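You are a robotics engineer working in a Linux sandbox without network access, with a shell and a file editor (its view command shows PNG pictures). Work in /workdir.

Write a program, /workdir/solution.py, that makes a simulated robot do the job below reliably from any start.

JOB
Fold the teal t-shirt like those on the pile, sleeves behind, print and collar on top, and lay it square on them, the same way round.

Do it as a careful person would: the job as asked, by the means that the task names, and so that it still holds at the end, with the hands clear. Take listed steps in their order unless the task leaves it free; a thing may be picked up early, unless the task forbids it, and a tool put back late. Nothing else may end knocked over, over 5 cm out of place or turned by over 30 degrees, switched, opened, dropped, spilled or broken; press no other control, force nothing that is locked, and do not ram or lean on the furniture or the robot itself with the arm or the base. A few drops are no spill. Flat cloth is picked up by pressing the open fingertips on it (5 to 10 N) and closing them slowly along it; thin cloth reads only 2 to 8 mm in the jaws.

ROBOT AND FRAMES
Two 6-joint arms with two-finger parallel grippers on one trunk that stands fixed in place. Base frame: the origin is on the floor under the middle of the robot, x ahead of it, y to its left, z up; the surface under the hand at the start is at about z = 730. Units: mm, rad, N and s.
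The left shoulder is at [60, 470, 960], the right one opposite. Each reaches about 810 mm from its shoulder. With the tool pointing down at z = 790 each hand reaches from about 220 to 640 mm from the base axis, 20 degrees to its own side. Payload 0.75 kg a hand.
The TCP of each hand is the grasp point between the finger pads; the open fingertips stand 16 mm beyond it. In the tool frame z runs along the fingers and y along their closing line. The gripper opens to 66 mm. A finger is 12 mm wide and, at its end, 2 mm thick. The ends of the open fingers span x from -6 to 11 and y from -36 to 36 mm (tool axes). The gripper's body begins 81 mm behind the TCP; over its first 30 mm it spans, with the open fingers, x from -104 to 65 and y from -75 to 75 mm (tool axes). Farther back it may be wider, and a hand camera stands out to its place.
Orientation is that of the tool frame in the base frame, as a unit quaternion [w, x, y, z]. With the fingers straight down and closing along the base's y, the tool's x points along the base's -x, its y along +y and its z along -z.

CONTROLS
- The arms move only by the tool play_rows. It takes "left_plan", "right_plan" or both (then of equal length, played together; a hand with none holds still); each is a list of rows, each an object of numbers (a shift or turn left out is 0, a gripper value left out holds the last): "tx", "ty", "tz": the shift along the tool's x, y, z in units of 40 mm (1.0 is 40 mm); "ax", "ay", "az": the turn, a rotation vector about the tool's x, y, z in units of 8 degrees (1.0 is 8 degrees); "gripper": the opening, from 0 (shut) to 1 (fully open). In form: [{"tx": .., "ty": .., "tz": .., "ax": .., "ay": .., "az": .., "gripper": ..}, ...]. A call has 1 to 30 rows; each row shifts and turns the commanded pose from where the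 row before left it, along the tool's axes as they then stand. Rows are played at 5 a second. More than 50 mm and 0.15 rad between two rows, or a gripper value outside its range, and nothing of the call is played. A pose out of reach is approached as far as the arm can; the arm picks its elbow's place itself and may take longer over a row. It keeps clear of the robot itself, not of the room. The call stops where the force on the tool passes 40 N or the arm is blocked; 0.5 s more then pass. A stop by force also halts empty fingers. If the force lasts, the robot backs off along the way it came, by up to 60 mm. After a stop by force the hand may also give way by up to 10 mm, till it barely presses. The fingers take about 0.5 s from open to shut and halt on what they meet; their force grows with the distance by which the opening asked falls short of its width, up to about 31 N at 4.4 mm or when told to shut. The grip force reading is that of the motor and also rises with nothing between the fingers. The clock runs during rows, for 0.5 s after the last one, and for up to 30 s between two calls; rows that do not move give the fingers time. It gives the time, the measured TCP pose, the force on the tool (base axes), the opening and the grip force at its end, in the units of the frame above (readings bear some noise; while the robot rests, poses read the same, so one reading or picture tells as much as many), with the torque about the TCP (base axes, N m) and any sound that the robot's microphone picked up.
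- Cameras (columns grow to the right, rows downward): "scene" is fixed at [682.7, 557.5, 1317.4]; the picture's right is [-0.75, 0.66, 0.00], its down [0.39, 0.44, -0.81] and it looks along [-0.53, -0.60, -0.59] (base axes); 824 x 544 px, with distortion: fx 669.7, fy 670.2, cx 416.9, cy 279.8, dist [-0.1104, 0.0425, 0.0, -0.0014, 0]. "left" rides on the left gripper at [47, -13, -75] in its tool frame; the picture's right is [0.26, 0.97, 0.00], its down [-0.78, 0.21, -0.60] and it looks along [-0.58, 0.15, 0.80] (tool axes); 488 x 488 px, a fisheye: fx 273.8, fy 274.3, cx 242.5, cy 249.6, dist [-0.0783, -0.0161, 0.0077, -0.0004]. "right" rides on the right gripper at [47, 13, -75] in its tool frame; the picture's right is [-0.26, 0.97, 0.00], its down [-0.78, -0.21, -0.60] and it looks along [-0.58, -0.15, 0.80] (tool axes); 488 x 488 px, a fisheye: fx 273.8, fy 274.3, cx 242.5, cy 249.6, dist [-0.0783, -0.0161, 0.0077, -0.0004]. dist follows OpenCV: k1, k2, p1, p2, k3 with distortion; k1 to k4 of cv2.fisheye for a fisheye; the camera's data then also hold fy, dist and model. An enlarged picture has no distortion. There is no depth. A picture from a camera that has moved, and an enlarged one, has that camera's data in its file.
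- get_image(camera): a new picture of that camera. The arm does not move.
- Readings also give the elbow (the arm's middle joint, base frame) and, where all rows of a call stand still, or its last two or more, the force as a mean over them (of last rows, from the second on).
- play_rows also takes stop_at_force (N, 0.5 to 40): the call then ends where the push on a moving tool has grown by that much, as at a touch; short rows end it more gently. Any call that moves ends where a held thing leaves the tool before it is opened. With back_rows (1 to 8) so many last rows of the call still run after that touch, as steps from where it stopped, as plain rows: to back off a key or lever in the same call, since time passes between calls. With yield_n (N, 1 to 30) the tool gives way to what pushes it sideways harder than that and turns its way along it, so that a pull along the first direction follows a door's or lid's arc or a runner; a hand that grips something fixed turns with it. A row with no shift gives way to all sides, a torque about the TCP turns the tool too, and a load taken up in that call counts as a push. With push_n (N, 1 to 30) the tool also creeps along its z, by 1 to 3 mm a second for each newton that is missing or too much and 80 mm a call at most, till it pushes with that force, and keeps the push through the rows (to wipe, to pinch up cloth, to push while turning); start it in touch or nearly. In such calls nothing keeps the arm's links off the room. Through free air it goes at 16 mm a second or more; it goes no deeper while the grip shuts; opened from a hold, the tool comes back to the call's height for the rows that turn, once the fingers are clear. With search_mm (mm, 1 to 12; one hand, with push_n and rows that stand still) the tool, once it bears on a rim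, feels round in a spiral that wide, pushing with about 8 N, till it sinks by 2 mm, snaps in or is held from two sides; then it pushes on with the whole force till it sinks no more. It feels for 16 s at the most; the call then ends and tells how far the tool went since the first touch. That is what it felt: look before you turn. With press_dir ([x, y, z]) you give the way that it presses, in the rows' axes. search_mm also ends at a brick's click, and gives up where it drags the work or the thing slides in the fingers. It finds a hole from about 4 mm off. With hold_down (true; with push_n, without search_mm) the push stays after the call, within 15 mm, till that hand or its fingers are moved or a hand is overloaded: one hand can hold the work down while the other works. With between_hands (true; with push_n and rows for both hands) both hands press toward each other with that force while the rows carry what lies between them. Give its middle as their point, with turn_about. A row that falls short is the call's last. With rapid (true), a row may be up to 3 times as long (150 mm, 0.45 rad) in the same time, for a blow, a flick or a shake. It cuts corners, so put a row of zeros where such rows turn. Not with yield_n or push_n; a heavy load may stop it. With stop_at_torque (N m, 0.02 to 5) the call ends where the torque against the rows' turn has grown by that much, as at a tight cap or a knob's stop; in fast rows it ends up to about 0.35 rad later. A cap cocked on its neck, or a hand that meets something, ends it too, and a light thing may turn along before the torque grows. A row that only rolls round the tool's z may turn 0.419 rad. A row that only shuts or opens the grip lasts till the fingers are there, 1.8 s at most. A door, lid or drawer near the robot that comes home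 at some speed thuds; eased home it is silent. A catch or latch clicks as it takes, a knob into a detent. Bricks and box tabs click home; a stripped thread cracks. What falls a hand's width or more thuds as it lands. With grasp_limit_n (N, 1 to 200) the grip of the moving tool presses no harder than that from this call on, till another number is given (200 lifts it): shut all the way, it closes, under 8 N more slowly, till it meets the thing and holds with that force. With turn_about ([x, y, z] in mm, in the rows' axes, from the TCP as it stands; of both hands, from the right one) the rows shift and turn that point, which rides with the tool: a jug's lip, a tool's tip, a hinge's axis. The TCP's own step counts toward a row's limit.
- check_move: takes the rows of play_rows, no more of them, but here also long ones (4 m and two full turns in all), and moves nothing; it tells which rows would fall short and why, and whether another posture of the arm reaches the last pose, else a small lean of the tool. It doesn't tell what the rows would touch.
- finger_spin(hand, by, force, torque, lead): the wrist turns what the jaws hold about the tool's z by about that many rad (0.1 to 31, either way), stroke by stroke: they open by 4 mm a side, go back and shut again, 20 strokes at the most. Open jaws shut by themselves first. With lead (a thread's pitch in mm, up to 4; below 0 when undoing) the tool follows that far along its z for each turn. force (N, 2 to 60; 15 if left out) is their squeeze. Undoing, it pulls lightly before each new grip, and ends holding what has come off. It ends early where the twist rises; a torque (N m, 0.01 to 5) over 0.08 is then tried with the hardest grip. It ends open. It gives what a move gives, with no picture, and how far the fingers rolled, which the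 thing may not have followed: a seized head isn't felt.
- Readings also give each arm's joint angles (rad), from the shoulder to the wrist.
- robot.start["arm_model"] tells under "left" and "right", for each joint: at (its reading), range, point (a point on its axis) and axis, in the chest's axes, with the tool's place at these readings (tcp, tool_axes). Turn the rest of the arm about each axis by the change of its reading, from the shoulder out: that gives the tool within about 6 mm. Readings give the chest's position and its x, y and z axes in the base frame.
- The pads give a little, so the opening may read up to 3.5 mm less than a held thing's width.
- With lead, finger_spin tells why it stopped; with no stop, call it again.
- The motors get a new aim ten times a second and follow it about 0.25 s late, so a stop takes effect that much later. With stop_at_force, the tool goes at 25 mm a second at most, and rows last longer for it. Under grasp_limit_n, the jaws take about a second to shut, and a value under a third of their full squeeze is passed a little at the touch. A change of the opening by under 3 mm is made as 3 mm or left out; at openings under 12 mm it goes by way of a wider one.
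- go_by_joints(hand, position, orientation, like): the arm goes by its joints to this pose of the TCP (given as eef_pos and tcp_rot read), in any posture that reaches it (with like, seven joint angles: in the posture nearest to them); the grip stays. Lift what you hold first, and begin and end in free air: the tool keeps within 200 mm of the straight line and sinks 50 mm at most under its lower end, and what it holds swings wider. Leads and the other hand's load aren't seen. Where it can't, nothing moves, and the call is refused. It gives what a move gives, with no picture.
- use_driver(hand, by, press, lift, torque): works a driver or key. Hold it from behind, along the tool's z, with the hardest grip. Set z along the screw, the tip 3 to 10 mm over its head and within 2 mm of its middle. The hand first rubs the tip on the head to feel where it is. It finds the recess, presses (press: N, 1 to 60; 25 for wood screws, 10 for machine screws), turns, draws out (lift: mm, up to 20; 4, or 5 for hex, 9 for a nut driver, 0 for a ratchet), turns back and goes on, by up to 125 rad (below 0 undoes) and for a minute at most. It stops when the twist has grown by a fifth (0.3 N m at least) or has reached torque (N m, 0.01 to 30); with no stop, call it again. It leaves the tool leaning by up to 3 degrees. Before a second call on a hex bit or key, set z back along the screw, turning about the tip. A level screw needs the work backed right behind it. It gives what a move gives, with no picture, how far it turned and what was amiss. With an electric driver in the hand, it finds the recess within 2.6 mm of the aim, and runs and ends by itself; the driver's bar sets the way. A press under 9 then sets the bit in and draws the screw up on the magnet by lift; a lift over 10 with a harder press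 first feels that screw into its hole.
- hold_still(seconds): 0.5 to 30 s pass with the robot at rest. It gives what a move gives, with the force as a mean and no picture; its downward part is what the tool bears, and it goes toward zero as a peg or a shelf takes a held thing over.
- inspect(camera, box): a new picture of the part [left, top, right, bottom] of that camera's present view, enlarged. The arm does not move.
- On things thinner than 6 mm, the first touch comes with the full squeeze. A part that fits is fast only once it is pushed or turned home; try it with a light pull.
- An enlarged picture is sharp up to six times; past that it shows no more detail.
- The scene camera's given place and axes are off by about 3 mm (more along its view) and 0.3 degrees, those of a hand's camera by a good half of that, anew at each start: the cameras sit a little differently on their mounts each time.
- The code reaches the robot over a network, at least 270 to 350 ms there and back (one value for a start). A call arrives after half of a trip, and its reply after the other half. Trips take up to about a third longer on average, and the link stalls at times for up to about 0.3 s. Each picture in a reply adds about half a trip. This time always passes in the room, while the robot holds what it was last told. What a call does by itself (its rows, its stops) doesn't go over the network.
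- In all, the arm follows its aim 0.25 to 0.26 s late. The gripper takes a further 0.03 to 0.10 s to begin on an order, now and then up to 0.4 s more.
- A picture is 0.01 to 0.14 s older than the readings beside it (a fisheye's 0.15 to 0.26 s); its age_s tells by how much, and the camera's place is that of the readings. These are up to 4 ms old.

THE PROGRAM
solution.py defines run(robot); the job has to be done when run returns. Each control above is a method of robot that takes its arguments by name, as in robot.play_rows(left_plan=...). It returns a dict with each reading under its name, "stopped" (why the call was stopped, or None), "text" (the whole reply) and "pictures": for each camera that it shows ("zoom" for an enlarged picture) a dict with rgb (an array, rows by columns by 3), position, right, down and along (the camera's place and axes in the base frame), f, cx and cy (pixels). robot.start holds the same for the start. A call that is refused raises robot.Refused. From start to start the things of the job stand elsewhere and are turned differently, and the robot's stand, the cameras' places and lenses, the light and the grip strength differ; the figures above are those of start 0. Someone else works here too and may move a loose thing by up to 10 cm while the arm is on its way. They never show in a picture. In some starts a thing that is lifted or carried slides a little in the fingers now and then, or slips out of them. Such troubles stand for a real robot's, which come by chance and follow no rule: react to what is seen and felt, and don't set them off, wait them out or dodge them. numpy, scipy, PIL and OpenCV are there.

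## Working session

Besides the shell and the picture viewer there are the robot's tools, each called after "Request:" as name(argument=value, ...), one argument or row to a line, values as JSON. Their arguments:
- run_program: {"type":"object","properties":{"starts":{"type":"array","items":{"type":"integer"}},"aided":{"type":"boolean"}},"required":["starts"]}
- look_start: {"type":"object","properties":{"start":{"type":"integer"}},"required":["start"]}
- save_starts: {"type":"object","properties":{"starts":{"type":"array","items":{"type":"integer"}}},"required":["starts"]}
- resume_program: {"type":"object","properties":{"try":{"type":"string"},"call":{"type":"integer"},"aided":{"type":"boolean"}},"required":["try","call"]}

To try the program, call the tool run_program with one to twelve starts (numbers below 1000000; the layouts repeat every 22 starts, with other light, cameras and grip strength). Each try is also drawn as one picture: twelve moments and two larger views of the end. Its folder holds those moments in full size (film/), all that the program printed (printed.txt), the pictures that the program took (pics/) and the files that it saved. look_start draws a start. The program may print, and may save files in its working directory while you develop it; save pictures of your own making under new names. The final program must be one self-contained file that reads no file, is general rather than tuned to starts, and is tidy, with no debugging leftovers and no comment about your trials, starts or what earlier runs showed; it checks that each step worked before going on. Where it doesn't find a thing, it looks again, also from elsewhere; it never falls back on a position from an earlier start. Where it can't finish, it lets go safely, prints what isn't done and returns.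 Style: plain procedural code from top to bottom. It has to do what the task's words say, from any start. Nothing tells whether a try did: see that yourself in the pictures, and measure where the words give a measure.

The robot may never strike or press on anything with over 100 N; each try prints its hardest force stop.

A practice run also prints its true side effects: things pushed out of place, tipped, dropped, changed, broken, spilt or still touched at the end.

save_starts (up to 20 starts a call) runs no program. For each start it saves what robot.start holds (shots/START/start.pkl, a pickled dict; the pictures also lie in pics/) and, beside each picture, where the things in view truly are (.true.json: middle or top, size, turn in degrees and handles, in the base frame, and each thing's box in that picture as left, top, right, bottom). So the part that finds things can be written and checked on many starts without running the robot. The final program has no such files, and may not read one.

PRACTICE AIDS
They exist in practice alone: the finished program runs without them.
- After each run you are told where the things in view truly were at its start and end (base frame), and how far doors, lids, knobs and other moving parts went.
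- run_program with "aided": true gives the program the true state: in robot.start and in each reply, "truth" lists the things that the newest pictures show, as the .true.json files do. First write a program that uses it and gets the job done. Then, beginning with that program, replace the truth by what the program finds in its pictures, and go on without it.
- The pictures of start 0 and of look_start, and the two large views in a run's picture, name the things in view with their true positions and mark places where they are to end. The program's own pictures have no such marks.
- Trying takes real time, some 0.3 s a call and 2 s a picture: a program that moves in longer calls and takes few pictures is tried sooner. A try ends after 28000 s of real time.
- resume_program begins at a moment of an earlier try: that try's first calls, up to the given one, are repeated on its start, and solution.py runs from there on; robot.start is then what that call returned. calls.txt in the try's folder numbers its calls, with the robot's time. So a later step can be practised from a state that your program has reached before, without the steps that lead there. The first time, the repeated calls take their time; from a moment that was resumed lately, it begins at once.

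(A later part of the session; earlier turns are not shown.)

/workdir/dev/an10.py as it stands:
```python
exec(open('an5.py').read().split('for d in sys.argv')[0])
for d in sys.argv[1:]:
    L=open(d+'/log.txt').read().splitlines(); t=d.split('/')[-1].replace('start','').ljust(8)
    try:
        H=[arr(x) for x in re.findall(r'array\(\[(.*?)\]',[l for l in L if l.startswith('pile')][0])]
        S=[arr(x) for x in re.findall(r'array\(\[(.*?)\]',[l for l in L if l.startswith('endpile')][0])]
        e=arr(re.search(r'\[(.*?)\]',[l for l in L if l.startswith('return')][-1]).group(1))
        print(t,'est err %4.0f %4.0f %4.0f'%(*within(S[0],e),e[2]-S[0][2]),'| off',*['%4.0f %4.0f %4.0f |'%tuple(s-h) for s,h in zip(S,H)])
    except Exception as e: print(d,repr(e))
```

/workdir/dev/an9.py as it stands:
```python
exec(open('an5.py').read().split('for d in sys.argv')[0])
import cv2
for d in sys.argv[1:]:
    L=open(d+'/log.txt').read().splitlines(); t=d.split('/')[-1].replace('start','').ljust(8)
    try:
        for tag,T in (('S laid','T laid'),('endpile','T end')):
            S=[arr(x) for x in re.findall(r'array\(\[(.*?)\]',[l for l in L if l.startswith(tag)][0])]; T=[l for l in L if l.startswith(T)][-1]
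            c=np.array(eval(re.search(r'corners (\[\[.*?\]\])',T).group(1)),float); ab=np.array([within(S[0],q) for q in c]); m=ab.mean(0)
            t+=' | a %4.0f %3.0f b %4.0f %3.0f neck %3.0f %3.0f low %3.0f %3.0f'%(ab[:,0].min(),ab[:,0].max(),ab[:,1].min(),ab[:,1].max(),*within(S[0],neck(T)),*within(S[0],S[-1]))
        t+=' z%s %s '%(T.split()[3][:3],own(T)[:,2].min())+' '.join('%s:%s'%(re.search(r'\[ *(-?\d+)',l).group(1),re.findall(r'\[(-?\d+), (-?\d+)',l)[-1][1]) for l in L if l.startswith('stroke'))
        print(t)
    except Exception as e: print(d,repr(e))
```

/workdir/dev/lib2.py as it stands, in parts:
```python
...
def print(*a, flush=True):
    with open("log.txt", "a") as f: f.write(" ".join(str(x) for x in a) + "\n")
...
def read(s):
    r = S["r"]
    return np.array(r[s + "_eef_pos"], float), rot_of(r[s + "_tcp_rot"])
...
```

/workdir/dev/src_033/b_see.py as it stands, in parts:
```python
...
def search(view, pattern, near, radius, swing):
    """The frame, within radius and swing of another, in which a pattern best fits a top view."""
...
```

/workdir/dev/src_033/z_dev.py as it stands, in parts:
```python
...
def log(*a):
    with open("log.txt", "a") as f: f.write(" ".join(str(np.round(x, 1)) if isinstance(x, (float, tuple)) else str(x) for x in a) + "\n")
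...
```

Request:
run_program(
  starts=[198,199,200,201,202,203,204,205,206,207,208,209],
  aided=true,
)

```text
start 198: the program ran to its end; ended at 316 s after 189 calls; force stops 0; side effects: tee pile was pushed out of place; picture: runs/041_start198/film.png
truly, at the start (base frame, mm): teal t-shirt middle [442.0, 136.0, 732.0], its own corners (two of the hem, then the upper outer ends) [[184.0, 13.0, 732.0], [244.0, 341.0, 732.0], [600.0, 364.0, 733.0], [510.0, -133.0, 733.0]], the middle of its top edge [642.0, 100.0, 732.0], 100% lying open; folded teal t-shirt middle [444.0, -310.0, 761.0], turned -88.0 degrees; folded teal t-shirt middle [455.0, -317.0, 740.0], turned -91.0 degrees
truly, at the end (base frame, mm): teal t-shirt middle [418.0, -326.0, 784.0], its own corners (two of the hem, then the upper outer ends) [[505.0, -285.0, 773.0], [480.0, -328.0, 783.0], [474.0, -326.0, 772.0], [427.0, -339.0, 792.0]], the middle of its top edge [537.0, -326.0, 773.0], 30% lying open; folded teal t-shirt middle [435.0, -319.0, 761.0], turned -93.0 degrees; folded teal t-shirt middle [422.0, -253.0, 740.0], turned -70.0 degrees

start 199: the program ran to its end; ended at 314 s after 187 calls; force stops 0; side effects: none; picture: runs/041_start199/film.png
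truly, at the start (base frame, mm): teal t-shirt middle [442.0, 139.0, 732.0], its own corners (two of the hem, then the upper outer ends) [[248.0, -70.0, 732.0], [182.0, 257.0, 732.0], [504.0, 409.0, 733.0], [604.0, -85.0, 733.0]], the middle of its top edge [641.0, 179.0, 732.0], 100% lying open; folded teal t-shirt middle [386.0, -346.0, 761.0], turned -75.0 degrees; folded teal t-shirt middle [400.0, -345.0, 740.0], turned -78.0 degrees
truly, at the end (base frame, mm): teal t-shirt middle [378.0, -351.0, 783.0], its own corners (two of the hem, then the upper outer ends) [[459.0, -285.0, 773.0], [448.0, -340.0, 773.0], [410.0, -329.0, 772.0], [416.0, -366.0, 782.0]], the middle of its top edge [492.0, -329.0, 773.0], 31% lying open; folded teal t-shirt middle [390.0, -345.0, 761.0], turned -77.0 degrees; folded teal t-shirt middle [402.0, -341.0, 740.0], turned -78.0 degrees; mixing dish middle [372.0, -750.0, 928.0], turned 0.0 degrees
truly, parts that move: spray bottle trigger turns from 0 (shut) to 20 (open) degrees: -0 at the start, -0 to -0 on the way, -0 at the end; top sink counter drawer slides from 0 (shut) to 475 (open) mm: 0 at the start, 0 to 0 on the way, 0 at the end

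start 200: the program ran to its end; ended at 291 s after 177 calls; force stops 1, the hardest at 40 N; side effects: none; picture: runs/041_start200/film.png
truly, at the start (base frame, mm): teal t-shirt middle [415.0, 166.0, 732.0], its own corners (two of the hem, then the upper outer ends) [[188.0, -7.0, 732.0], [179.0, 326.0, 732.0], [523.0, 422.0, 733.0], [537.0, -83.0, 733.0]], the middle of its top edge [618.0, 172.0, 732.0], 100% lying open; folded teal t-shirt middle [310.0, -302.0, 761.0], turned -85.0 degrees; folded teal t-shirt middle [324.0, -307.0, 740.0], turned -88.0 degrees
truly, at the end (base frame, mm): teal t-shirt middle [317.0, -304.0, 783.0], its own corners (two of the hem, then the upper outer ends) [[417.0, -239.0, 773.0], [390.0, -286.0, 773.0], [359.0, -300.0, 772.0], [341.0, -318.0, 791.0]], the middle of its top edge [427.0, -313.0, 774.0], 27% lying open; folded teal t-shirt middle [334.0, -307.0, 761.0], turned -87.0 degrees; folded teal t-shirt middle [345.0, -308.0, 740.0], turned -90.0 degrees; mixing dish middle [372.0, -750.0, 928.0], turned 0.0 degrees

start 201: the program ran to its end; ended at 367 s after 214 calls; force stops 0; side effects: none; picture: runs/041_start201/film.png
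truly, at the start (base frame, mm): teal t-shirt middle [459.0, 137.0, 732.0], its own corners (two of the hem, then the upper outer ends) [[206.0, 5.0, 732.0], [254.0, 335.0, 732.0], [609.0, 371.0, 733.0], [537.0, -129.0, 733.0]], the middle of its top edge [660.0, 108.0, 732.0], 100% lying open; folded teal t-shirt middle [484.0, -367.0, 761.0], turned -97.0 degrees
truly, at the end (base frame, mm): teal t-shirt middle [478.0, -374.0, 782.0], its own corners (two of the hem, then the upper outer ends) [[578.0, -291.0, 773.0], [552.0, -388.0, 778.0], [552.0, -369.0, 775.0], [499.0, -387.0, 782.0]], the middle of its top edge [589.0, -379.0, 775.0], 31% lying open; folded teal t-shirt middle [490.0, -365.0, 761.0], turned -95.0 degrees; folded teal t-shirt middle [494.0, -369.0, 740.0], turned -93.0 degrees; mixing dish middle [372.0, -750.0, 928.0], turned 0.0 degrees
truly, parts that move: spray bottle trigger turns from 0 (shut) to 20 (open) degrees: -0 at the start, -0 to -0 on the way, -0 at the end; top sink counter drawer slides from 0 (shut) to 475 (open) mm: 0 at the start, 0 to 0 on the way, 0 at the end

start 202: the program ran to its end; ended at 304 s after 178 calls; force stops 0; side effects: none; picture: runs/041_start202/film.png
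truly, at the start (base frame, mm): teal t-shirt middle [499.0, 109.0, 732.0], its own corners (two of the hem, then the upper outer ends) [[295.0, -90.0, 732.0], [245.0, 239.0, 732.0], [575.0, 376.0, 733.0], [650.0, -123.0, 733.0]], the middle of its top edge [700.0, 139.0, 732.0], 100% lying open; folded teal t-shirt middle [479.0, -287.0, 761.0], turned -88.0 degrees; folded teal t-shirt middle [490.0, -294.0, 740.0], turned -91.0 degrees
truly, at the end (base frame, mm): teal t-shirt middle [489.0, -281.0, 784.0], its own corners (two of the hem, then the upper outer ends) [[561.0, -214.0, 773.0], [544.0, -247.0, 773.0], [556.0, -279.0, 773.0], [525.0, -296.0, 796.0]], the middle of its top edge [603.0, -264.0, 772.0], 29% lying open; folded teal t-shirt middle [490.0, -280.0, 761.0], turned -80.0 degrees; folded teal t-shirt middle [491.0, -277.0, 740.0], turned -81.0 degrees

start 203: the program ran to its end; ended at 296 s after 176 calls; force stops 0; side effects: none; picture: runs/041_start203/film.png
truly, at the start (base frame, mm): teal t-shirt middle [450.0, 81.0, 732.0], its own corners (two of the hem, then the upper outer ends) [[196.0, -49.0, 732.0], [246.0, 281.0, 732.0], [602.0, 313.0, 733.0], [525.0, -186.0, 733.0]], the middle of its top edge [651.0, 50.0, 732.0], 100% lying open; folded teal t-shirt middle [332.0, -309.0, 761.0], turned -104.0 degrees; folded teal t-shirt middle [339.0, -321.0, 740.0], turned -107.0 degrees
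truly, at the end (base frame, mm): teal t-shirt middle [330.0, -294.0, 783.0], its own corners (two of the hem, then the upper outer ends) [[416.0, -305.0, 773.0], [411.0, -338.0, 773.0], [372.0, -280.0, 772.0], [339.0, -337.0, 781.0]], the middle of its top edge [436.0, -329.0, 774.0], 29% lying open; folded teal t-shirt middle [341.0, -299.0, 761.0], turned -109.0 degrees; folded teal t-shirt middle [347.0, -306.0, 740.0], turned -108.0 degrees; mixing dish middle [372.0, -750.0, 928.0], turned 0.0 degrees

start 204: the program ran to its end; ended at 311 s after 190 calls; force stops 0; side effects: none; picture: runs/041_start204/film.png
truly, at the start (base frame, mm): teal t-shirt middle [485.0, 154.0, 732.0], its own corners (two of the hem, then the upper outer ends) [[214.0, 64.0, 732.0], [313.0, 382.0, 732.0], [670.0, 361.0, 733.0], [519.0, -121.0, 733.0]], the middle of its top edge [678.0, 94.0, 732.0], 100% lying open; folded teal t-shirt middle [320.0, -328.0, 761.0], turned -83.0 degrees; folded teal t-shirt middle [333.0, -330.0, 740.0], turned -85.0 degrees
truly, at the end (base frame, mm): teal t-shirt middle [310.0, -318.0, 784.0], its own corners (two of the hem, then the upper outer ends) [[389.0, -256.0, 773.0], [384.0, -289.0, 773.0], [370.0, -308.0, 773.0], [321.0, -341.0, 792.0]], the middle of its top edge [416.0, -294.0, 774.0], 29% lying open; folded teal t-shirt middle [315.0, -319.0, 761.0], turned -79.0 degrees; folded teal t-shirt middle [324.0, -314.0, 740.0], turned -81.0 degrees; mixing dish middle [372.0, -750.0, 928.0], turned 0.0 degrees
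truly, parts that move: top sink counter drawer slides from 0 (shut) to 475 (open) mm: 0 at the start, 0 to 0 on the way, 0 at the end

start 205: the program ran to its end; ended at 313 s after 186 calls; force stops 0; side effects: none; picture: runs/041_start205/film.png
truly, at the start (base frame, mm): teal t-shirt middle [437.0, 138.0, 732.0], its own corners (two of the hem, then the upper outer ends) [[201.0, -23.0, 732.0], [210.0, 310.0, 732.0], [559.0, 387.0, 733.0], [545.0, -117.0, 733.0]], the middle of its top edge [640.0, 133.0, 732.0], 100% lying open; folded teal t-shirt middle [404.0, -375.0, 761.0], turned -82.0 degrees; folded teal t-shirt middle [418.0, -377.0, 740.0], turned -85.0 degrees
truly, at the end (base frame, mm): teal t-shirt middle [377.0, -396.0, 784.0], its own corners (two of the hem, then the upper outer ends) [[466.0, -334.0, 773.0], [450.0, -368.0, 773.0], [419.0, -377.0, 773.0], [408.0, -406.0, 793.0]], the middle of its top edge [489.0, -395.0, 773.0], 28% lying open; folded teal t-shirt middle [381.0, -392.0, 761.0], turned -84.0 degrees; folded teal t-shirt middle [395.0, -389.0, 740.0], turned -83.0 degrees

start 206: the program ran to its end; ended at 359 s after 213 calls; force stops 0; side effects: none; picture: runs/041_start206/film.png
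truly, at the start (base frame, mm): teal t-shirt middle [465.0, 134.0, 732.0], its own corners (two of the hem, then the upper outer ends) [[277.0, -80.0, 732.0], [202.0, 244.0, 732.0], [520.0, 406.0, 733.0], [634.0, -85.0, 733.0]], the middle of its top edge [662.0, 180.0, 732.0], 100% lying open
truly, at the end (base frame, mm): teal t-shirt middle [492.0, -369.0, 783.0], its own corners (two of the hem, then the upper outer ends) [[627.0, -351.0, 773.0], [562.0, -407.0, 773.0], [533.0, -389.0, 772.0], [507.0, -398.0, 789.0]], the middle of its top edge [588.0, -424.0, 776.0], 30% lying open; folded teal t-shirt middle [504.0, -372.0, 761.0], turned -118.0 degrees; folded teal t-shirt middle [510.0, -365.0, 740.0], turned -115.0 degrees; mixing dish middle [372.0, -750.0, 928.0], turned 0.0 degrees
truly, parts that move: spray bottle trigger turns from 0 (shut) to 20 (open) degrees: -0 at the start, -0 to -0 on the way, -0 at the end; top sink counter drawer slides from 0 (shut) to 475 (open) mm: 0 at the start, 0 to 0 on the way, 0 at the end

start 207: the program ran to its end; ended at 331 s after 189 calls; force stops 0; side effects: none; picture: runs/041_start207/film.png
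truly, at the start (base frame, mm): teal t-shirt middle [475.0, 129.0, 732.0], its own corners (two of the hem, then the upper outer ends) [[267.0, -67.0, 732.0], [224.0, 264.0, 732.0], [556.0, 394.0, 733.0], [622.0, -106.0, 733.0]], the middle of its top edge [676.0, 155.0, 732.0], 100% lying open; folded teal t-shirt middle [436.0, -325.0, 761.0], turned -78.0 degrees; folded teal t-shirt middle [450.0, -324.0, 740.0], turned -81.0 degrees
truly, at the end (base frame, mm): teal t-shirt middle [407.0, -336.0, 782.0], its own corners (two of the hem, then the upper outer ends) [[493.0, -251.0, 773.0], [474.0, -320.0, 773.0], [437.0, -330.0, 772.0], [420.0, -344.0, 785.0]], the middle of its top edge [521.0, -312.0, 776.0], 31% lying open; folded teal t-shirt middle [425.0, -322.0, 761.0], turned -75.0 degrees; folded teal t-shirt middle [436.0, -307.0, 740.0], turned -76.0 degrees

start 208: the program ran to its end; ended at 324 s after 187 calls; force stops 0; side effects: none; picture: runs/041_start208/film.png
truly, at the start (base frame, mm): teal t-shirt middle [472.0, 117.0, 732.0], its own corners (two of the hem, then the upper outer ends) [[283.0, -97.0, 732.0], [209.0, 228.0, 732.0], [527.0, 389.0, 733.0], [640.0, -103.0, 733.0]], the middle of its top edge [670.0, 163.0, 732.0], 100% lying open; folded teal t-shirt middle [468.0, -322.0, 761.0], turned -71.0 degrees; folded teal t-shirt middle [481.0, -323.0, 740.0], turned -74.0 degrees
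truly, at the end (base frame, mm): teal t-shirt middle [461.0, -327.0, 784.0], its own corners (two of the hem, then the upper outer ends) [[531.0, -268.0, 773.0], [512.0, -281.0, 773.0], [521.0, -298.0, 772.0], [498.0, -341.0, 788.0]], the middle of its top edge [570.0, -293.0, 773.0], 30% lying open; folded teal t-shirt middle [469.0, -320.0, 761.0], turned -72.0 degrees; folded teal t-shirt middle [479.0, -319.0, 740.0], turned -73.0 degrees; mixing dish middle [372.0, -750.0, 928.0], turned 0.0 degrees
truly, parts that move: top sink counter drawer slides from 0 (shut) to 475 (open) mm: 0 at the start, 0 to 0 on the way, 0 at the end; spray bottle trigger turns from 0 (shut) to 20 (open) degrees: -0 at the start, -0 to -0 on the way, -0 at the end

start 209: the program ran to its end; ended at 334 s after 194 calls; force stops 0; side effects: none; picture: runs/041_start209/film.png
truly, at the start (base frame, mm): teal t-shirt middle [501.0, 135.0, 732.0], its own corners (two of the hem, then the upper outer ends) [[248.0, 4.0, 732.0], [296.0, 334.0, 732.0], [652.0, 368.0, 733.0], [577.0, -131.0, 732.0]], the middle of its top edge [702.0, 105.0, 732.0], 100% lying open; folded teal t-shirt middle [501.0, -345.0, 761.0], turned -88.0 degrees; folded teal t-shirt middle [512.0, -352.0, 740.0], turned -91.0 degrees
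truly, at the end (base frame, mm): teal t-shirt middle [496.0, -351.0, 783.0], its own corners (two of the hem, then the upper outer ends) [[596.0, -300.0, 773.0], [568.0, -364.0, 773.0], [537.0, -353.0, 773.0], [523.0, -373.0, 791.0]], the middle of its top edge [607.0, -355.0, 773.0], 30% lying open; folded teal t-shirt middle [500.0, -344.0, 761.0], turned -93.0 degrees; folded teal t-shirt middle [504.0, -347.0, 740.0], turned -93.0 degrees
```

```bash
cd /workdir/dev; python3 an9.py ../runs/041_*; python3 an10.py ../runs/041_*; python3 an11.py ../runs/041_*; grep -h "STOP\|SHORT\|TROUBLE" ../runs/041_*/log.txt | cut -c1-330; cat ../runs/041_*/printed.txt; K=-1 N=6 python3 top.py ../runs/041_*
```

```text
041_198  | a -122 120 b  -89 101 neck 102   6 low  16 -20 | a -122 119 b  -97  93 neck 102  -2 low -16  65 z805 772.0 -90:26 -90:26
041_199  | a -125  96 b -104  94 neck 103  -6 low  11 -23 | a -126  96 b -106  88 neck 103  -7 low  13   1 z804 772.0 -90:26 -90:26
041_200  | a -117  92 b  -90  95 neck  92 -11 low   7 -28 | a -115  93 b  -89  94 neck  93 -11 low  11  -2 z804 772.0 -90:20
041_201  | a -119  89 b -103  99 neck  99  -2 low  22 -23 | a -114  91 b -107  95 neck 100  -5 low   4  -4 z803 773.0 -90:14 -90:26 0:5
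041_202  | a -113 111 b  -89 107 neck 113   0 low  18 -23 | a -113 112 b  -93 104 neck 114  -4 low   2   3 z807 773.0 -90:17 0:5
041_203  | a -108  92 b  -99  95 neck 100   1 low   7 -25 | a -110  94 b  -98  94 neck 100   3 low   8  -5 z803 772.0 -90:20
041_204  | a -114 112 b  -79 102 neck 105   8 low   7 -26 | a -118 111 b  -84  99 neck 104   5 low  10   3 z802 773.0 -90:20 180:-26
041_205  | a -108 107 b  -84  97 neck 107 -12 low  11 -26 | a -108 107 b  -86  93 neck 107 -14 low  14   2 z804 773.0 -90:20 -90:26
041_206  | a -125  94 b -101 106 neck  97  -5 low  17 -26 | a -120  95 b -103  99 neck  99  -6 low   2   9 z805 772.0 -90:14 -90:20 0:17
041_207  | a -120  89 b -111  98 neck  96  -8 low  14 -25 | a -123  89 b -117  91 neck  95 -15 low  15  12 z806 772.0 -90:26 -90:26
041_208  | a -121 106 b  -84 103 neck 105  -3 low  15 -25 | a -121 105 b  -87  99 neck 104  -6 low  10  -2 z805 772.0 -90:20 -90:26
041_209  | a -105  97 b -104  96 neck 106   1 low  23 -28 | a -103  98 b -109  90 neck 107  -5 low   4  -3 z804 773.0 -90:17 0:8 -90:20
041_198  est err    3  -12   -1 | off   -9   -9   -5 |  -33   64   21 |
041_199  est err   -3    1    0 | off    4    1   -2 |    2    4    0 |
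041_200  est err   -1   -4    3 | off   24   -5   -2 |   21   -1   -2 |
041_201  est err   -5   -5    2 | off    6    2    2 |    1   13    7 |
041_202  est err   -3   -3    0 | off   11    7    8 |    1   17   10 |
041_203  est err   -0   -2    2 | off    9   10   -5 |    8   15   -1 |
041_204  est err   -1   -4    0 | off   -5    9    4 |   -9   16    4 |
041_205  est err   -3  -12    2 | off  -23  -17   -2 |  -23  -12    2 |
041_206  est err   -1   -6    3 | off   -2  -28    1 |    0  -14    6 |
041_207  est err    1   -2   -1 | off  -11    3    3 |  -14   17    5 |
041_208  est err    1  -10    3 | off    1    2   -1 |   -2    4    1 |
041_209  est err   -3  -13    1 | off   -1    1   -5 |   -8    5   -2 |
run      | doubled: foldA    foldB     hemA      hemB      slvB    neck | w     | hands L  R        | laid nearA farA nearB farB hemA hemB slvB neck | pat nearB farB | print
041_198 | -104  145 -105 -169   70  154   83 -156  -11 -192    1 |  -87   83   67   74 |  -82  -83 | -122   80   72  101 -104  -89  120  -47 |   70   46   47    1   41    4  102    6 |    8  -12    9
041_199 | -113  164 -107 -152   62  166   62 -142   38 -158    7 |  -97   85   63   77 |  -79 -100 | -104   94   96   89 -125  -87   92 -104 |   82   45   58   -6   23   12  103   -6 |    5  -10   -2
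041_200 | -106  155 -106 -165   80  159   68 -140  -16 -202    8 |  -95   85   66   76 |  -67  -80 | -111   89   87   95 -117  -76   92  -90 |   87   64   57   19   25    7   92  -11 |   -5  -16   -0
041_201 |  -96  155  -64 -205   91  146   78 -169    3 -191    1 |  -90   78   68   77 |  -82  -97 | -119   84   83   99 -114  -91   89 -103 |   82   83   63  -14   61    4   99   -2 |    6  -16    6
041_202 | -112  148 -106 -164   71  159   74 -162  -13 -197   -3 |  -96   81   63   79 |  -76  -88 | -113   84   86  107 -103  -87  111  -89 |   81   56   59   26   64   -9  113    0 |   18  -10    5
041_203 | -106  154  -68 -198   74  171   98 -146  -23 -193   -3 |  -96   78   68   72 |  -83  -92 | -108   95   85   93 -108  -90   92  -99 |   73   19   78  -15   24   28  100    1 |    6   -8    1
041_204 | -105  148  -65 -203   80  159   89 -143   20 -176   11 |  -86   87   71   77 |  -63  -72 | -114   87   92  102 -102  -76  112  -79 |   87   51   75   19   57    4  105    8 |   13   -6    6
041_205 |  -85  198  -76 -205   66  166   65 -110   -1 -182    2 |  -94   86   63   75 |  -71  -62 | -108   79   88   97 -106  -84  107  -83 |   91   52   71   19   39   14  107  -12 |    8  -20    3
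041_206 |  -80  188 -106 -160   98  145   77 -170   39 -159    1 |  -94   85   64   81 |  -64  -96 | -108   91   94  106 -125  -68   81 -101 |   98   84   65   -1   32    2   97   -5 |   -9   -4    2
041_207 |  -94  149 -105 -169   84  151   82 -161   -5 -218    0 |  -90   84   72   72 |  -99 -105 | -111   98   89   89 -120  -97   78 -111 |   84   58   49   -5   10   -6   96   -8 |   -2  -12   -0
041_208 |  -98  155  -95 -160   85  157   76 -133   -2 -180    1 |  -91   71   64   73 |  -66  -71 | -121   76   80  103  -98  -80  106  -84 |   77   34   54   27   58    7  105   -3 |   15  -15    5
041_209 | -112  150 -110 -162   67  161   66 -141  -23 -191    9 | -102   76   62   73 |  -83  -99 | -105   87   97   96 -104  -88   88 -104 |   92   55   67  -10   35   -1  106    1 |    6   -8    4
mean      -101  159  -93 -176   77  158   76 -148    0 -186    3  -93   82   66   75  -76  -87 -112   87   87   98 -110  -84   97  -91   84   54   62    5   39    5  102   -2    6  -12    3
sd          10   16   18   19   10    8   10   16   20   16    4    4    5    3    3   10   13    6    7    7    6    9    8   13   16    8   17    9   15   17    9    5    6    8    4    3
STOP stopped in row 1 (left hand): the held thing left the tool; the commanded pose is now the measured one t=17/48 stopped in row 1 (left hand): the held thing  | l [283 305 733] e[0 0 0] F[ 1 -2  7] w16.6 g2 | r [291  23 733] e[0 0 0] F[-3 -9  2] w16.9 g1
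STOP stopped in row 4 (right hand): the force on the tool passed its limit at 40 N (the readings are from after the stop); the commanded pose is now the measured one t=127/654 stopped in row 4 (right hand): the force on t | l [329 331 993] e[-1  1 -8] F[1 0 0] w65.9 g0 | r [ 281 -342  737] e[0 0 0] F[ 7  7 -4] w65.5 g0
```

View /workdir/pics/m.png

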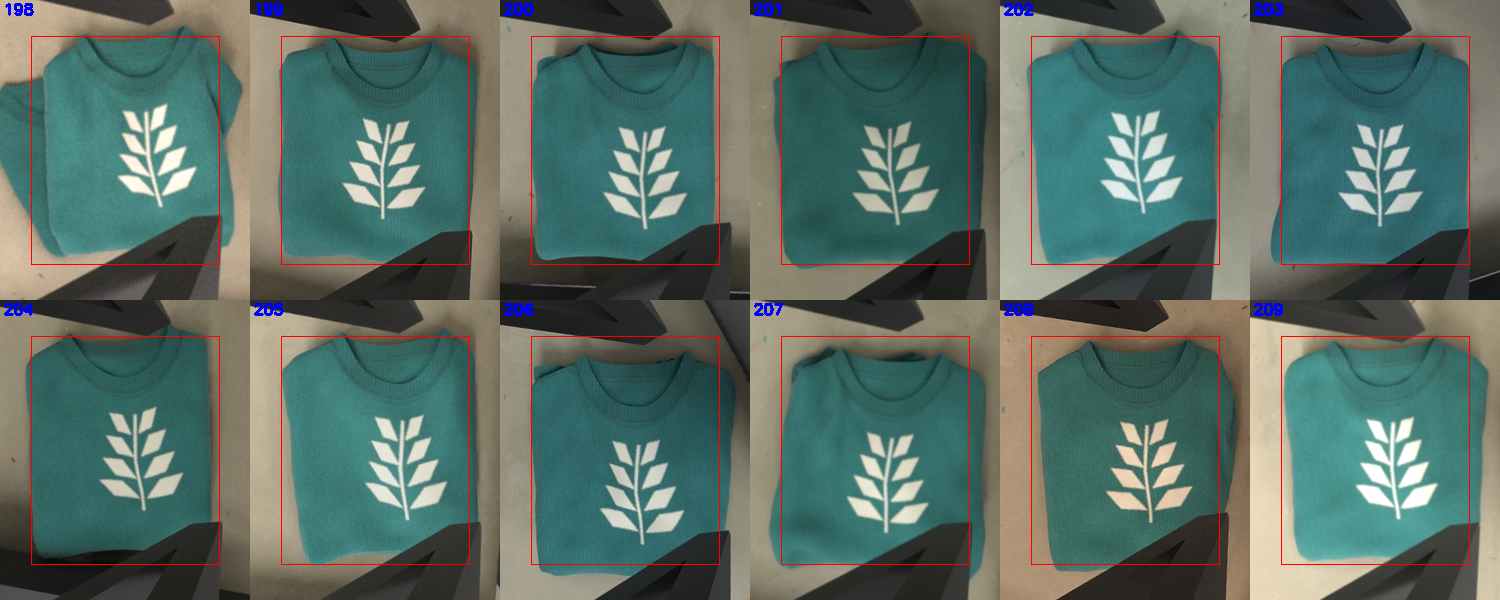

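```bash
cd /workdir/runs; grep -A40 "^CP return" 041_start198/log.txt | grep -v "^  print" | cut -c1-260; echo; grep -B6 -A8 "STOP" 041_start200/log.txt | grep -v "^  print" | cut -c1-260
```

```text
CP return 254.5
return [ 379.6 -163.2    1.8] [ 452.1 -319.3    0.7] 172.1
stroke [-90.  90.   0.  27.] 98.6 [26, 26, 26, 26, 26, 26]
down t=270/1255  | l [ 330  330 1001] e[0 0 1] F[-2  0  0] w65.9 g0 | r [319 -59 734] e[ 5  9 -6] F[13 26 -7] w65.9 g0
pushed t=272/1266  | l [ 330  330 1001] e[0 0 1] F[-1  0  0] w65.9 g0 | r [ 307 -182  738] e[ 6 13 -2] F[ 6 13 -7] w65.9 g0
pushed t=273/1274  | l [ 330  330 1001] e[0 0 1] F[-1  0  0] w65.9 g0 | r [ 302 -196  738] e[ 7 12 -2] F[ 6 14 -8] w65.9 g0
pile [ 422.  -240.2   41.2] [array([ 407., -233.,   33.]), array([ 420., -239.,   24.])]
return [ 408.1 -240.2   32.1] [ 452.1 -319.3    0.7] 106.7
stroke [-90. 100.   6. -24.] 17.0 [26, 26, 26, 26, 26, 26]
down t=293/1305  | l [ 330  330 1000] e[0 0 0] F[-1  1 -1] w65.9 g0 | r [ 398 -125  741] e[ 7 11  1] F[10 14 -5] w65.9 g0
pushed t=295/1316  | l [ 330  330 1000] e[0 0 0] F[0 0 0] w65.9 g0 | r [ 485 -210  751] e[ 6 18 12] F[-17 -12   3] w65.9 g0
pushed t=296/1321  | l [ 330  330 1000] e[0 0 0] F[-1  0  0] w65.9 g0 | r [ 486 -227  751] e[13 19 11] F[18 15  5] w65.9 g0
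pile [ 448.3 -339.3    5.4] [array([ 435., -319.,   -3.]), array([ 422., -253.,   20.])]
return [ 437.1 -331.1   -3.7] [ 452.1 -319.3    0.7] 20.8
T home top 805.0 corners [[511, -230], [317, -239], [324, -410], [551, -381]] own [[505, -285, 773], [480, -328, 783], [474, -326, 772], [427, -339, 792]] neck [537.0, -326.0, 773.0] open 0.3
S home pile [array([ 435., -319.,   -3.]), array([ 422., -253.,   20.])]
T end top 805.0 corners [[511, -230], [317, -239], [324, -410], [551, -381]] own [[505, -285, 773], [480, -328, 783], [474, -326, 772], [427, -339, 792]] neck [537.0, -326.0, 773.0] open 0.3
endpile [array([ 435., -319.,   -3.]), array([ 422., -253.,   20.])]
end t=315/1342  | l [ 330  330 1000] e[0 0 0] F[ 0  0 -1] w65.9 g0 | r [ 336 -326  999] e[ 6  4 -2] F[11  5  3] w65.9 g0

flat [524.6 170.7   1.5] {'left': array([-1.1,  3.3, -2.6, -1.4, -0.1,  3.1]), 'right': array([ 1.9, -3.8,  3. ,  0.2,  1.2,  2.5])} {'left': 0.65, 'right': 0.71, 'scene': 0.52}
T flat top 738.0 corners [[523, 422], [179, 326], [188, -7], [537, -83]] own [[188, -7, 732], [179, 326, 732], [523, 422, 733], [537, -83, 733]] neck [618.0, 172.0, 732.0] open 1.0
changed [0, 55]
   press {'l': (array([ 2., -1.,  3.]), 8.6), 'r': (array([0., 0., 6.]), 4.6)}
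   press {'l': (array([ 3., -1.,  3.]), 24.9), 'r': (array([1., 0., 3.]), 6.2)}
   press {'r': (array([1., 1., 3.]), 10.9)}
STOP stopped in row 1 (left hand): the held thing left the tool; the commanded pose is now the measured one t=17/48 stopped in row 1 (left hand): the held thing  | l [283 305 733] e[0 0 0] F[ 1 -2  7] w16.6 g2 | r [291  23 733] e[0 0 0] F[-3 -9  2] w16.9 g1
shut t=21/89  | l [284 305 733] e[0 0 0] F[-2  3  3] w2.9 g19 | r [291  24 733] e[0 0 0] F[2 5 0] w3.6 g25
hem [273.1  -3.1 730. ] [259.7 330.7 730. ] 1.3 1.0
T dragged top 762.0 corners [[509, 419], [263, 328], [277, -2], [513, -83]] own [[277, -2, 732], [263, 328, 733], [509, 419, 732], [513, -83, 732]] neck [603.0, 168.0, 732.0] open 0.8
   press {'l': (array([ 1., -1.,  3.]), 18.2), 'r': (array([0., 1., 7.]), 5.5)}
   press {'r': (array([-0., -0.,  4.]), 6.7)}
   press {'r': (array([0., 1., 3.]), 10.1)}
shut t=44/211  | l [283 306 733] e[ 3 -3  6] F[-2  2 18] w4.0 g25 | r [295  23 733] e[ 0  7 13] F[0 0 9] w4.3 g16
hung t=50/264  | l [ 234  233 1182] e[-1  2  0] F[ -5  10 -13] w3.6 g25 | r [ 185  -50 1181] e[ 0  1 -9] F[  0  -4 -11] w4.3 g15
--
fold 41.0 cloth to y -30.0
pile [ 307.4 -304.4    5.3] [array([ 310., -302.,    5.]), array([ 324., -307.,    2.])]
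push [ 90. 150. -18. -12.] [ 355.5 -162.3   -6.7] -6
down t=125/650  | l [329 331 992] e[-1  1 -8] F[ 7 -4  0] w65.9 g0 | r [ 270 -421  737] e[-1  2  1] F[-7 -6  5] w65.5 g0
STOP stopped in row 4 (right hand): the force on the tool passed its limit at 40 N (the readings are from after the stop); the commanded pose is now the measured one t=127/654 stopped in row 4 (right hand): the force on t | l [329 331 993] e[-1  1 -8] F[1 0 0]
pushed t=128/655  | l [329 331 993] e[-1  1 -8] F[ 1  0 -1] w65.9 g0 | r [ 295 -278  740] e[ 1 -7  4] F[ -6 -10   8] w65.5 g0
pushed t=129/658  | l [329 331 993] e[-1  1 -8] F[ 1 -2  0] w65.9 g0 | r [ 295 -268  740] e[ 1 -5  4] F[ -7 -11   5] w65.5 g0
pile [ 353.2 -156.6   -7. ] [array([ 355., -158.,   -8.]), array([ 358., -184.,   -8.])]
CP side 134.5
```

```bash
cd /workdir/runs; for d in 041_*; do echo $d; grep -A60 "^CP return" $d/log.txt | grep "^down\|^pushed\|^stroke\|^pile" | sed -e 's/| l [^|]*//' -e 's/array//g' -e 's/t=[0-9/]* *//' -e 's/w[0-9.]* g.*//' | tr -s ' ' | awk '/^stroke/{printf "\n"} {printf "%s ; ", $0}' | cut -c1-400; echo; done
```

```text
041_start198

stroke [-90. 90. 0. 27.] 98.6 [26, 26, 26, 26, 26, 26] ; down | r [319 -59 734] e[ 5 9 -6] F[13 26 -7]  ; pushed | r [ 307 -182 738] e[ 6 13 -2] F[ 6 13 -7]  ; pushed | r [ 302 -196 738] e[ 7 12 -2] F[ 6 14 -8]  ; pile [ 422. -240.2 41.2] [([ 407., -233., 33.]), ([ 420., -239., 24.])] ; 
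stroke [-90. 100. 6. -24.] 17.0 [26, 26, 26, 26, 26, 26] ; down | r [ 398 -125 741] e[ 7 11 1] F[10 14 -5]  ; pushed | r [ 485 -210 751] e[ 6 18 12] F[-17 -12 3]  ; pushed | r [ 486 -227 751] e[13 19 11] F[18 15 5]  ; pile [ 448.3 -339.3 5.4] [([ 435., -319., -3.]), ([ 422., -253., 20.])] ; 

041_start199

stroke [-90. 108. 6. 8.6] 74.5 [20, 26, 26, 26, 26, 26] ; down | r [336 -65 744] e[-1 5 4] F[5 8 1]  ; pushed | r [ 333 -180 736] e[-4 2 -4] F[ 9 15 -6]  ; pushed | r [ 335 -183 736] e[-5 0 -4] F[ 2 5 -5]  ; pile [ 381.1 -281.4 2.1] [([ 375., -271., 4.]), ([ 388., -271., 4.])] ; 
stroke [-90. 80. 0. 9.6] 5.4 [26, 26, 26, 26, 26, 26] ; down | r [ 334 -175 736] e[-5 2 -4] F[ 9 17 -6]  ; pushed | r [ 334 -259 735] e[-2 4 -5] F[ 8 12 -9]  ; pushed | r [ 335 -263 735] e[-3 3 -5] F[ 8 13 -7]  ; pile [ 397.9 -353.2 10.6] [([ 390., -345., 13.]), ([ 402., -341., 12.])] ; 

041_start200

stroke [-90. 150. -6. 12.] 7.0 [14, 20, 26, 26, 26, 26] ; down | r [358 -60 740] e[ 0 -1 0] F[ 5 8 -1]  ; pushed | r [ 317 -213 735] e[-2 -3 -5] F[ 8 13 -4]  ; pushed | r [ 319 -213 736] e[-3 -7 -4] F[-6 -7 -2]  ; pile [ 330. -325.5 3.5] [([ 334., -307., 3.]), ([ 345., -308., 0.])] ; 

041_start201

stroke [-90. 90. 0. 27.] 134.9 [8, 14, 23, 26, 26, 26] ; down | r [390 -52 750] e[ 3 7 10] F[3 5 3]  ; pushed | r [ 340 -178 739] e[ 0 4 -1] F[ 7 14 -3]  ; pushed | r [ 340 -182 739] e[-1 3 -1] F[ 8 14 -4]  ; pile [ 426. -266.9 24.1] [([ 419., -248., 16.]), ([ 440., -244., 12.])] ; 
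stroke [-90. 120. 0. -12.] 50.1 [26, 26, 26, 26, 26, 26] ; down | r [ 404 -148 739] e[-2 7 -1] F[10 18 -5]  ; pushed | r [ 455 -265 739] e[-1 7 -1] F[12 11 -3]  ; pushed | r [ 457 -274 739] e[ 1 5 -1] F[12 10 -3]  ; pile [ 443.7 -383.6 11.8] [([ 445., -365., 5.]), ([ 467., -363., 3.])] ; 
stroke [ 0. 60. 0. -12.] 9.9 [5, 5, 8, 11, 17, 20] ; down | r [ 314 -339 739] e[2 5 6] F[-8 -4 5]  ; pushed | r [ 388 -314 740] e[1 3 7] F[-7 -6 7]  ; pushed | r [ 390 -314 741] e[4 7 8] F[-1 2 4]  ; pile [ 486. -383.1 1.5] [([ 490., -365., -5.]), ([ 494., -369., -3.])] ; 

041_start202

stroke [-90. 130. 6. 31.2] 58.8 [11, 17, 26, 26, 26, 26] ; down | r [385 -54 744] e[2 9 4] F[2 4 2]  ; pushed | r [ 343 -215 736] e[-1 12 -4] F[ 6 16 -4]  ; pushed | r [ 344 -228 736] e[-1 11 -4] F[ 6 13 -5]  ; pile [ 448.1 -300.7 24.7] [([ 429., -295., 20.]), ([ 445., -292., 17.])] ; 
stroke [ 0. 60. 0. -12.] 15.4 [2, 5, 5, 8, 11, 14] ; down | r [ 296 -297 733] e[0 6 0] F[-6 -4 5]  ; pushed | r [ 359 -255 734] e[-1 4 1] F[-6 -7 6]  ; pushed | r [ 361 -256 734] e[0 8 1] F[-1 2 4]  ; pile [ 508.2 -289.5 14.2] [([ 490., -280., 10.]), ([ 491., -277., 9.])] ; 

041_start203

stroke [-90. 140. 0. -11.2] 5.2 [14, 20, 26, 26, 26, 26] ; down | r [388 -69 740] e[-3 6 0] F[ 7 10 1]  ; pushed | r [ 378 -213 736] e[-3 6 -4] F[13 14 0]  ; pushed | r [ 381 -221 736] e[-4 5 -4] F[12 14 1]  ; pile [ 343.6 -305.6 -17.9] [([ 341., -299., -19.]), ([ 347., -306., -18.])] ; 

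041_start204

stroke [-90. 150. 0. 15.] 57.4 [14, 20, 26, 26, 26, 26] ; down | r [364 -56 742] e[3 5 2] F[2 3 2]  ; pushed | r [ 347 -214 735] e[ 2 4 -5] F[ 6 11 -4]  ; pushed | r [ 345 -219 735] e[ 3 3 -5] F[ 7 12 -3]  ; pile [ 398.8 -312.8 16.4] [([ 384., -303., 10.]), ([ 394., -299., 8.])] ; 
stroke [180. 60. 6. 0.] 9.3 [-20, -26, -26, -26, -26, -26] ; down | r [ 501 -272 732] e[ 4 2 -4] F[11 4 -2]  ; pushed | r [ 443 -290 731] e[ 3 2 -5] F[16 5 1]  ; pushed | r [ 438 -291 731] e[ 2 2 -5] F[17 6 1]  ; pile [ 329.5 -327.9 17.7] [([ 315., -319., 11.]), ([ 324., -314., 9.])] ; 

041_start205

stroke [-90. 126. 6. 10.1] 88.4 [14, 20, 26, 26, 26, 26] ; down | r [376 -70 741] e[0 5 1] F[ -9 -15 2]  ; pushed | r [ 358 -199 733] e[-3 6 -7] F[ 8 13 -7]  ; pushed | r [ 361 -207 733] e[-3 4 -7] F[ 8 13 -5]  ; pile [ 382.7 -324.8 -2.1] [([ 376., -298., -5.]), ([ 388., -306., -5.])] ; 
stroke [-90. 90. 6. 14.4] 20.8 [26, 26, 26, 26, 26, 26] ; down | r [ 335 -203 733] e[-2 2 -7] F[ 9 14 -9]  ; pushed | r [ 325 -301 736] e[-4 5 -4] F[ 6 10 -7]  ; pushed | r [ 329 -307 736] e[-3 4 -4] F[ 6 10 -8]  ; pile [ 391.1 -422.9 9.2] [([ 381., -392., 6.]), ([ 395., -389., 7.])] ; 

041_start206

stroke [-90. 60. 0. 18.] 185.6 [8, 14, 23, 26, 26, 26] ; down | r [362 -29 745] e[0 5 5] F[ -7 -11 4]  ; pushed | r [ 334 -114 735] e[-4 5 -5] F[ 7 19 -5]  ; pushed | r [ 336 -119 735] e[-7 5 -5] F[ 7 20 -4]  ; pile [ 420.3 -197.6 17.6] [([ 428., -190., 15.]), ([ 444., -189., 9.])] ; 
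stroke [-90. 150. 0. -30.] 84.9 [14, 20, 23, 26, 26, 26] ; down | r [433 -78 746] e[-3 7 6] F[5 7 3]  ; pushed | r [ 487 -234 748] e[-4 21 8] F[13 19 8]  ; pushed | r [ 490 -255 748] e[-5 20 8] F[12 19 10]  ; pile [ 411. -353.5 -13.8] [([ 425., -345., -17.]), ([ 443., -346., -16.])] ; 
stroke [ 0. 90. 6. -7.2] 24.7 [11, 17, 20, 20, 23, 23] ; down | r [ 304 -308 738] e[-1 5 5] F[-5 -4 6]  ; pushed | r [ 396 -313 737] e[-3 6 4] F[-9 -6 5]  ; pushed | r [ 401 -319 737] e[-1 6 4] F[-4 -1 5]  ; pile [ 492.4 -381. -23.8] [([ 504., -372., -28.]), ([ 510., -365., -25.])] ; 

041_start207

stroke [-90. 120. 0. 36.] 72.9 [20, 26, 26, 26, 26, 26] ; down | r [318 -57 738] e[ 0 3 -2] F[ 6 11 -3]  ; pushed | r [ 293 -228 736] e[-2 1 -4] F[ 5 12 -8]  ; pushed | r [ 296 -230 737] e[-2 0 -3] F[ 2 7 -6]  ; pile [ 402.4 -269.3 33.6] [([ 397., -257., 35.]), ([ 409., -262., 29.])] ; 
stroke [-90. 80. 6. -19.2] 7.5 [26, 26, 26, 26, 26, 26] ; down | r [ 377 -154 738] e[-1 3 -2] F[ 6 11 -3]  ; pushed | r [ 451 -214 750] e[-3 10 10] F[-15 -8 8]  ; pushed | r [ 453 -217 750] e[-4 17 10] F[ 7 19 9]  ; pile [ 426.6 -334.5 13.4] [([ 425., -322., 15.]), ([ 436., -307., 14.])] ; 

041_start208

stroke [-90. 60. 0. 18.] 139.5 [14, 20, 26, 26, 26, 26] ; down | r [342 -47 734] e[-2 1 -6] F[ 6 13 -2]  ; pushed | r [ 322 -127 735] e[-4 5 -5] F[ 6 18 -2]  ; pushed | r [ 323 -132 735] e[-6 4 -5] F[ 5 18 -4]  ; pile [ 429. -203.8 20.9] [([ 412., -189., 15.]), ([ 424., -188., 11.])] ; 
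stroke [-90. 150. 6. 0.] 5.0 [26, 26, 26, 26, 26, 26] ; down | r [ 368 -107 735] e[-8 3 -5] F[ 8 19 -4]  ; pushed | r [ 437 -243 734] e[-2 3 -6] F[ 8 10 -1]  ; pushed | r [ 439 -247 734] e[-2 2 -6] F[ 9 11 -1]  ; pile [ 486. -334.5 22.7] [([ 469., -320., 18.]), ([ 479., -319., 17.])] ; 

041_start209

stroke [-90. 90. 0. 27.] 140.6 [11, 17, 26, 26, 26, 26] ; down | r [355 -44 738] e[ 1 4 -2] F[-3 -4 2]  ; pushed | r [ 324 -171 733] e[-1 4 -7] F[ 6 13 -4]  ; pushed | r [ 325 -176 732] e[-1 1 -8] F[ 7 14 -5]  ; pile [ 432.2 -238.4 28.1] [([ 422., -231., 24.]), ([ 441., -230., 18.])] ; 
stroke [ 0. 60. 0. -12.] 135.5 [5, 8, 8, 11, 14, 17] ; down | r [ 291 -255 735] e[1 1 2] F[-8 -6 6]  ; pushed | r [ 350 -209 735] e[ 0 -3 2] F[-6 -8 6]  ; pushed | r [ 352 -206 735] e[ 1 -1 2] F[-8 -9 5]  ; pile [ 490.1 -220.6 23.6] [([ 479., -212., 20.]), ([ 485., -217., 17.])] ; 
stroke [-90. 130. 0. -20.8] 2.5 [14, 20, 23, 23, 26, 26] ; down | r [ 475 -111 743] e[3 6 3] F[2 3 2]  ; pushed | r [ 530 -234 733] e[-5 16 -7] F[20 23 0]  ; pushed | r [ 534 -247 733] e[-6 19 -7] F[19 22 2]  ; pile [ 508. -361.8 0.2] [([ 500., -344., -3.]), ([ 504., -347., -3.])] ; 
```

```bash
cd /workdir/dev; cat > an14.py <<'E'
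import re,sys,numpy as np,os
arr=lambda s:np.array(s.replace(',',' ').split(),float)
rows=[]
for d in sys.argv[1:]:
    if not os.path.exists(d+'/log.txt'): continue
    L=open(d+'/log.txt').read().splitlines(); prev=None
    for i,l in enumerate(L):
        if l.startswith('S laid') or l.startswith('pile'): 
            t=[arr(x) for x in re.findall(r'array\(\[(.*?)\]',l)]
            if len(t)==2: prev=t
        if l.startswith('stroke'):
            p=arr(re.search(r'\[(.*?)\]',l).group(1)); 
            nxt=[x for x in L[i+1:i+14] if x.startswith(('down','pushed'))][:3]
            try:
                P=[arr(re.search(r'\| r \[(.*?)\]',x).group(1)) for x in nxt]; E=[arr(re.findall(r' e\[(.*?)\]',x)[1]) for x in nxt]
                t=[arr(x) for x in re.findall(r'array\(\[(.*?)\]',[x for x in L[i:] if x.startswith('pile')][0])]
                r=[np.hypot(q[0]-60,q[1]+470) for q in P]
                rows.append((p[0],p[3],d.split('/')[-1].replace('start',''),p[1],r[0],r[1]-r[0],P[0][2],P[1][2],E[0][2],E[1][2],np.linalg.norm((t[0]-prev[0])[:2]),np.linalg.norm((t[1]-prev[1])[:2])))
            except Exception as e: pass
for r in sorted(rows,key=lambda r:(r[0],r[5])):
    if r[0]==float(os.environ.get('FACE',-90)): print('%4d spin %4d %s len %3d r %3d dr %4d | z %d %d e %3d %3d | top %3d low %3d'%r)
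E
python3 an14.py ../runs/033_* ../runs/034_* ../runs/041_*
```

```text
 -90 spin   36 033_142 len 120 r 528 dr -174 | z 746 735 e   6  -5 | top 106 low  83
 -90 spin   36 034_157 len 120 r 542 dr -171 | z 747 739 e   7  -1 | top 109 low  82
 -90 spin   30 033_138 len 150 r 519 dr -169 | z 745 735 e   5  -5 | top 142 low 122
 -90 spin    6 034_160 len 170 r 528 dr -166 | z 745 734 e   5  -6 | top 160 low 139
 -90 spin   12 034_174 len 150 r 533 dr -155 | z 745 734 e   5  -6 | top 133 low 107
 -90 spin   22 034_170 len 114 r 518 dr -153 | z 744 734 e   4  -6 | top 102 low  72
 -90 spin    5 034_156 len 140 r 520 dr -151 | z 751 737 e  11  -3 | top 134 low 114
 -90 spin   24 034_158 len 150 r 541 dr -151 | z 748 735 e   8  -4 | top 145 low 116
 -90 spin   36 041_207 len 120 r 486 dr -151 | z 738 736 e  -2  -4 | top  98 low  78
 -90 spin   31 041_202 len 130 r 527 dr -146 | z 744 736 e   4  -4 | top 121 low  92
 -90 spin   11 034_172 len 144 r 544 dr -144 | z 748 734 e   8  -6 | top 139 low 113
 -90 spin   12 041_200 len 150 r 506 dr -143 | z 740 735 e   0  -5 | top 153 low 124
 -90 spin   27 033_143 len  90 r 530 dr -143 | z 745 733 e   5  -7 | top  79 low  45
 -90 spin   27 033_135 len  90 r 532 dr -141 | z 748 740 e   8   0 | top  77 low  49
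 -90 spin    5 033_139 len 144 r 549 dr -137 | z 749 734 e   9  -6 | top 139 low 120
 -90 spin   15 041_204 len 150 r 513 dr -129 | z 742 735 e   2  -5 | top 142 low 112
 -90 spin   27 041_201 len  90 r 532 dr -128 | z 750 739 e  10  -1 | top  80 low  48
 -90 spin   17 034_168 len 108 r 532 dr -128 | z 745 736 e   5  -4 | top 103 low  75
 -90 spin   13 033_151 len 114 r 540 dr -121 | z 749 734 e   9  -6 | top 106 low  83
 -90 spin   27 041_209 len  90 r 518 dr -119 | z 738 733 e  -2  -7 | top  82 low  50
 -90 spin   13 034_167 len 108 r 543 dr -117 | z 748 734 e   8  -6 | top  95 low  71
 -90 spin   -6 033_147 len 150 r 552 dr -113 | z 744 744 e   4   4 | top 149 low 131
 -90 spin   18 033_140 len  60 r 549 dr -110 | z 752 735 e  12  -5 | top  48 low  23
 -90 spin   18 034_184 len  60 r 543 dr -110 | z 752 735 e  12  -5 | top  50 low  20
 -90 spin   18 033_162 len  60 r 548 dr -109 | z 752 735 e  12  -5 | top  49 low  19
 -90 spin  -11 041_203 len 140 r 518 dr -109 | z 740 736 e   0  -4 | top 135 low 116
 -90 spin   10 041_205 len 126 r 509 dr -106 | z 741 733 e   1  -7 | top 123 low 103
 -90 spin   27 041_198 len  90 r 485 dr -106 | z 734 738 e  -6  -2 | top  77 low  64
 -90 spin   18 033_141 len  60 r 527 dr -105 | z 747 735 e   7  -5 | top  43 low  19
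 -90 spin   18 034_175 len  60 r 542 dr -105 | z 748 737 e   8  -3 | top  50 low  22
 -90 spin   18 033_149 len  60 r 534 dr -102 | z 744 734 e   4  -6 | top  48 low  17
 -90 spin   18 033_153 len  60 r 534 dr -102 | z 746 737 e   6  -3 | top  50 low  21
 -90 spin   21 034_172 len  90 r 390 dr  -99 | z 746 736 e   6  -4 | top 100 low  98
 -90 spin   12 034_166 len  60 r 528 dr  -92 | z 746 732 e   6  -8 | top  46 low  23
 -90 spin    8 041_199 len 108 r 490 dr  -91 | z 744 736 e   4  -4 | top 102 low  79
 -90 spin   16 034_170 len  80 r 388 dr  -86 | z 745 735 e   5  -5 | top  72 low  78
 -90 spin   18 041_206 len  60 r 534 dr  -85 | z 745 735 e   5  -5 | top  49 low  22
 -90 spin    8 033_139 len 100 r 419 dr  -77 | z 747 735 e   7  -5 | top 102 low  98
 -90 spin   18 041_208 len  60 r 508 dr  -76 | z 734 735 e  -6  -5 | top  50 low  24
 -90 spin   12 033_151 len  80 r 428 dr  -71 | z 748 736 e   8  -4 | top  76 low  77
 -90 spin    9 034_167 len  80 r 448 dr  -70 | z 746 734 e   6  -6 | top  71 low  73
 -90 spin   14 041_205 len  90 r 383 dr  -68 | z 733 736 e  -7  -4 | top  94 low  83
 -90 spin  -24 033_140 len 120 r 542 dr  -67 | z 751 736 e  11  -4 | top 116 low 121
 -90 spin    9 034_168 len  80 r 431 dr  -64 | z 743 735 e   3  -5 | top  77 low  80
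 -90 spin   -5 033_141 len 140 r 489 dr  -62 | z 745 734 e   5  -6 | top 131 low 126
 -90 spin  -24 034_184 len 120 r 536 dr  -62 | z 753 736 e  13  -4 | top 120 low 126
 -90 spin  -28 034_166 len 120 r 526 dr  -60 | z 745 733 e   5  -7 | top 115 low 120
 -90 spin    9 041_199 len  80 r 402 dr  -56 | z 736 735 e  -4  -5 | top  75 low  71
 -90 spin  -24 033_149 len 120 r 536 dr  -54 | z 745 733 e   5  -7 | top 119 low 132
 -90 spin  -30 041_206 len 150 r 541 dr  -53 | z 746 748 e   6   8 | top 155 low 157
 -90 spin  -24 033_153 len 120 r 532 dr  -52 | z 745 736 e   5  -4 | top 125 low 138
 -90 spin  -24 034_175 len 120 r 538 dr  -52 | z 748 746 e   8   7 | top 125 low 132
 -90 spin  -24 033_162 len 120 r 536 dr  -46 | z 749 751 e   9  11 | top 125 low 126
 -90 spin    0 041_208 len 150 r 476 dr  -35 | z 735 734 e  -5  -6 | top 142 low 142
 -90 spin  -12 041_201 len 120 r 471 dr  -26 | z 739 739 e  -1  -1 | top 119 low 122
 -90 spin  -20 041_209 len 130 r 548 dr  -22 | z 743 733 e   3  -7 | top 133 low 131
 -90 spin  -24 033_135 len 150 r 471 dr   -9 | z 750 741 e  10   1 | top 146 low 146
 -90 spin  -18 033_143 len 150 r 470 dr   -5 | z 744 735 e   4  -5 | top 146 low 141
 -90 spin  -24 041_198 len 100 r 482 dr   15 | z 741 751 e   1  12 | top  90 low  14
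 -90 spin  -19 041_207 len  80 r 447 dr   19 | z 738 750 e  -2  10 | top  70 low  52
 -90 spin  -16 033_142 len  80 r 446 dr   22 | z 746 746 e   6   7 | top  73 low  64
 -90 spin  -31 034_157 len 130 r 463 dr   26 | z 746 744 e   6   4 | top 141 low 141
```

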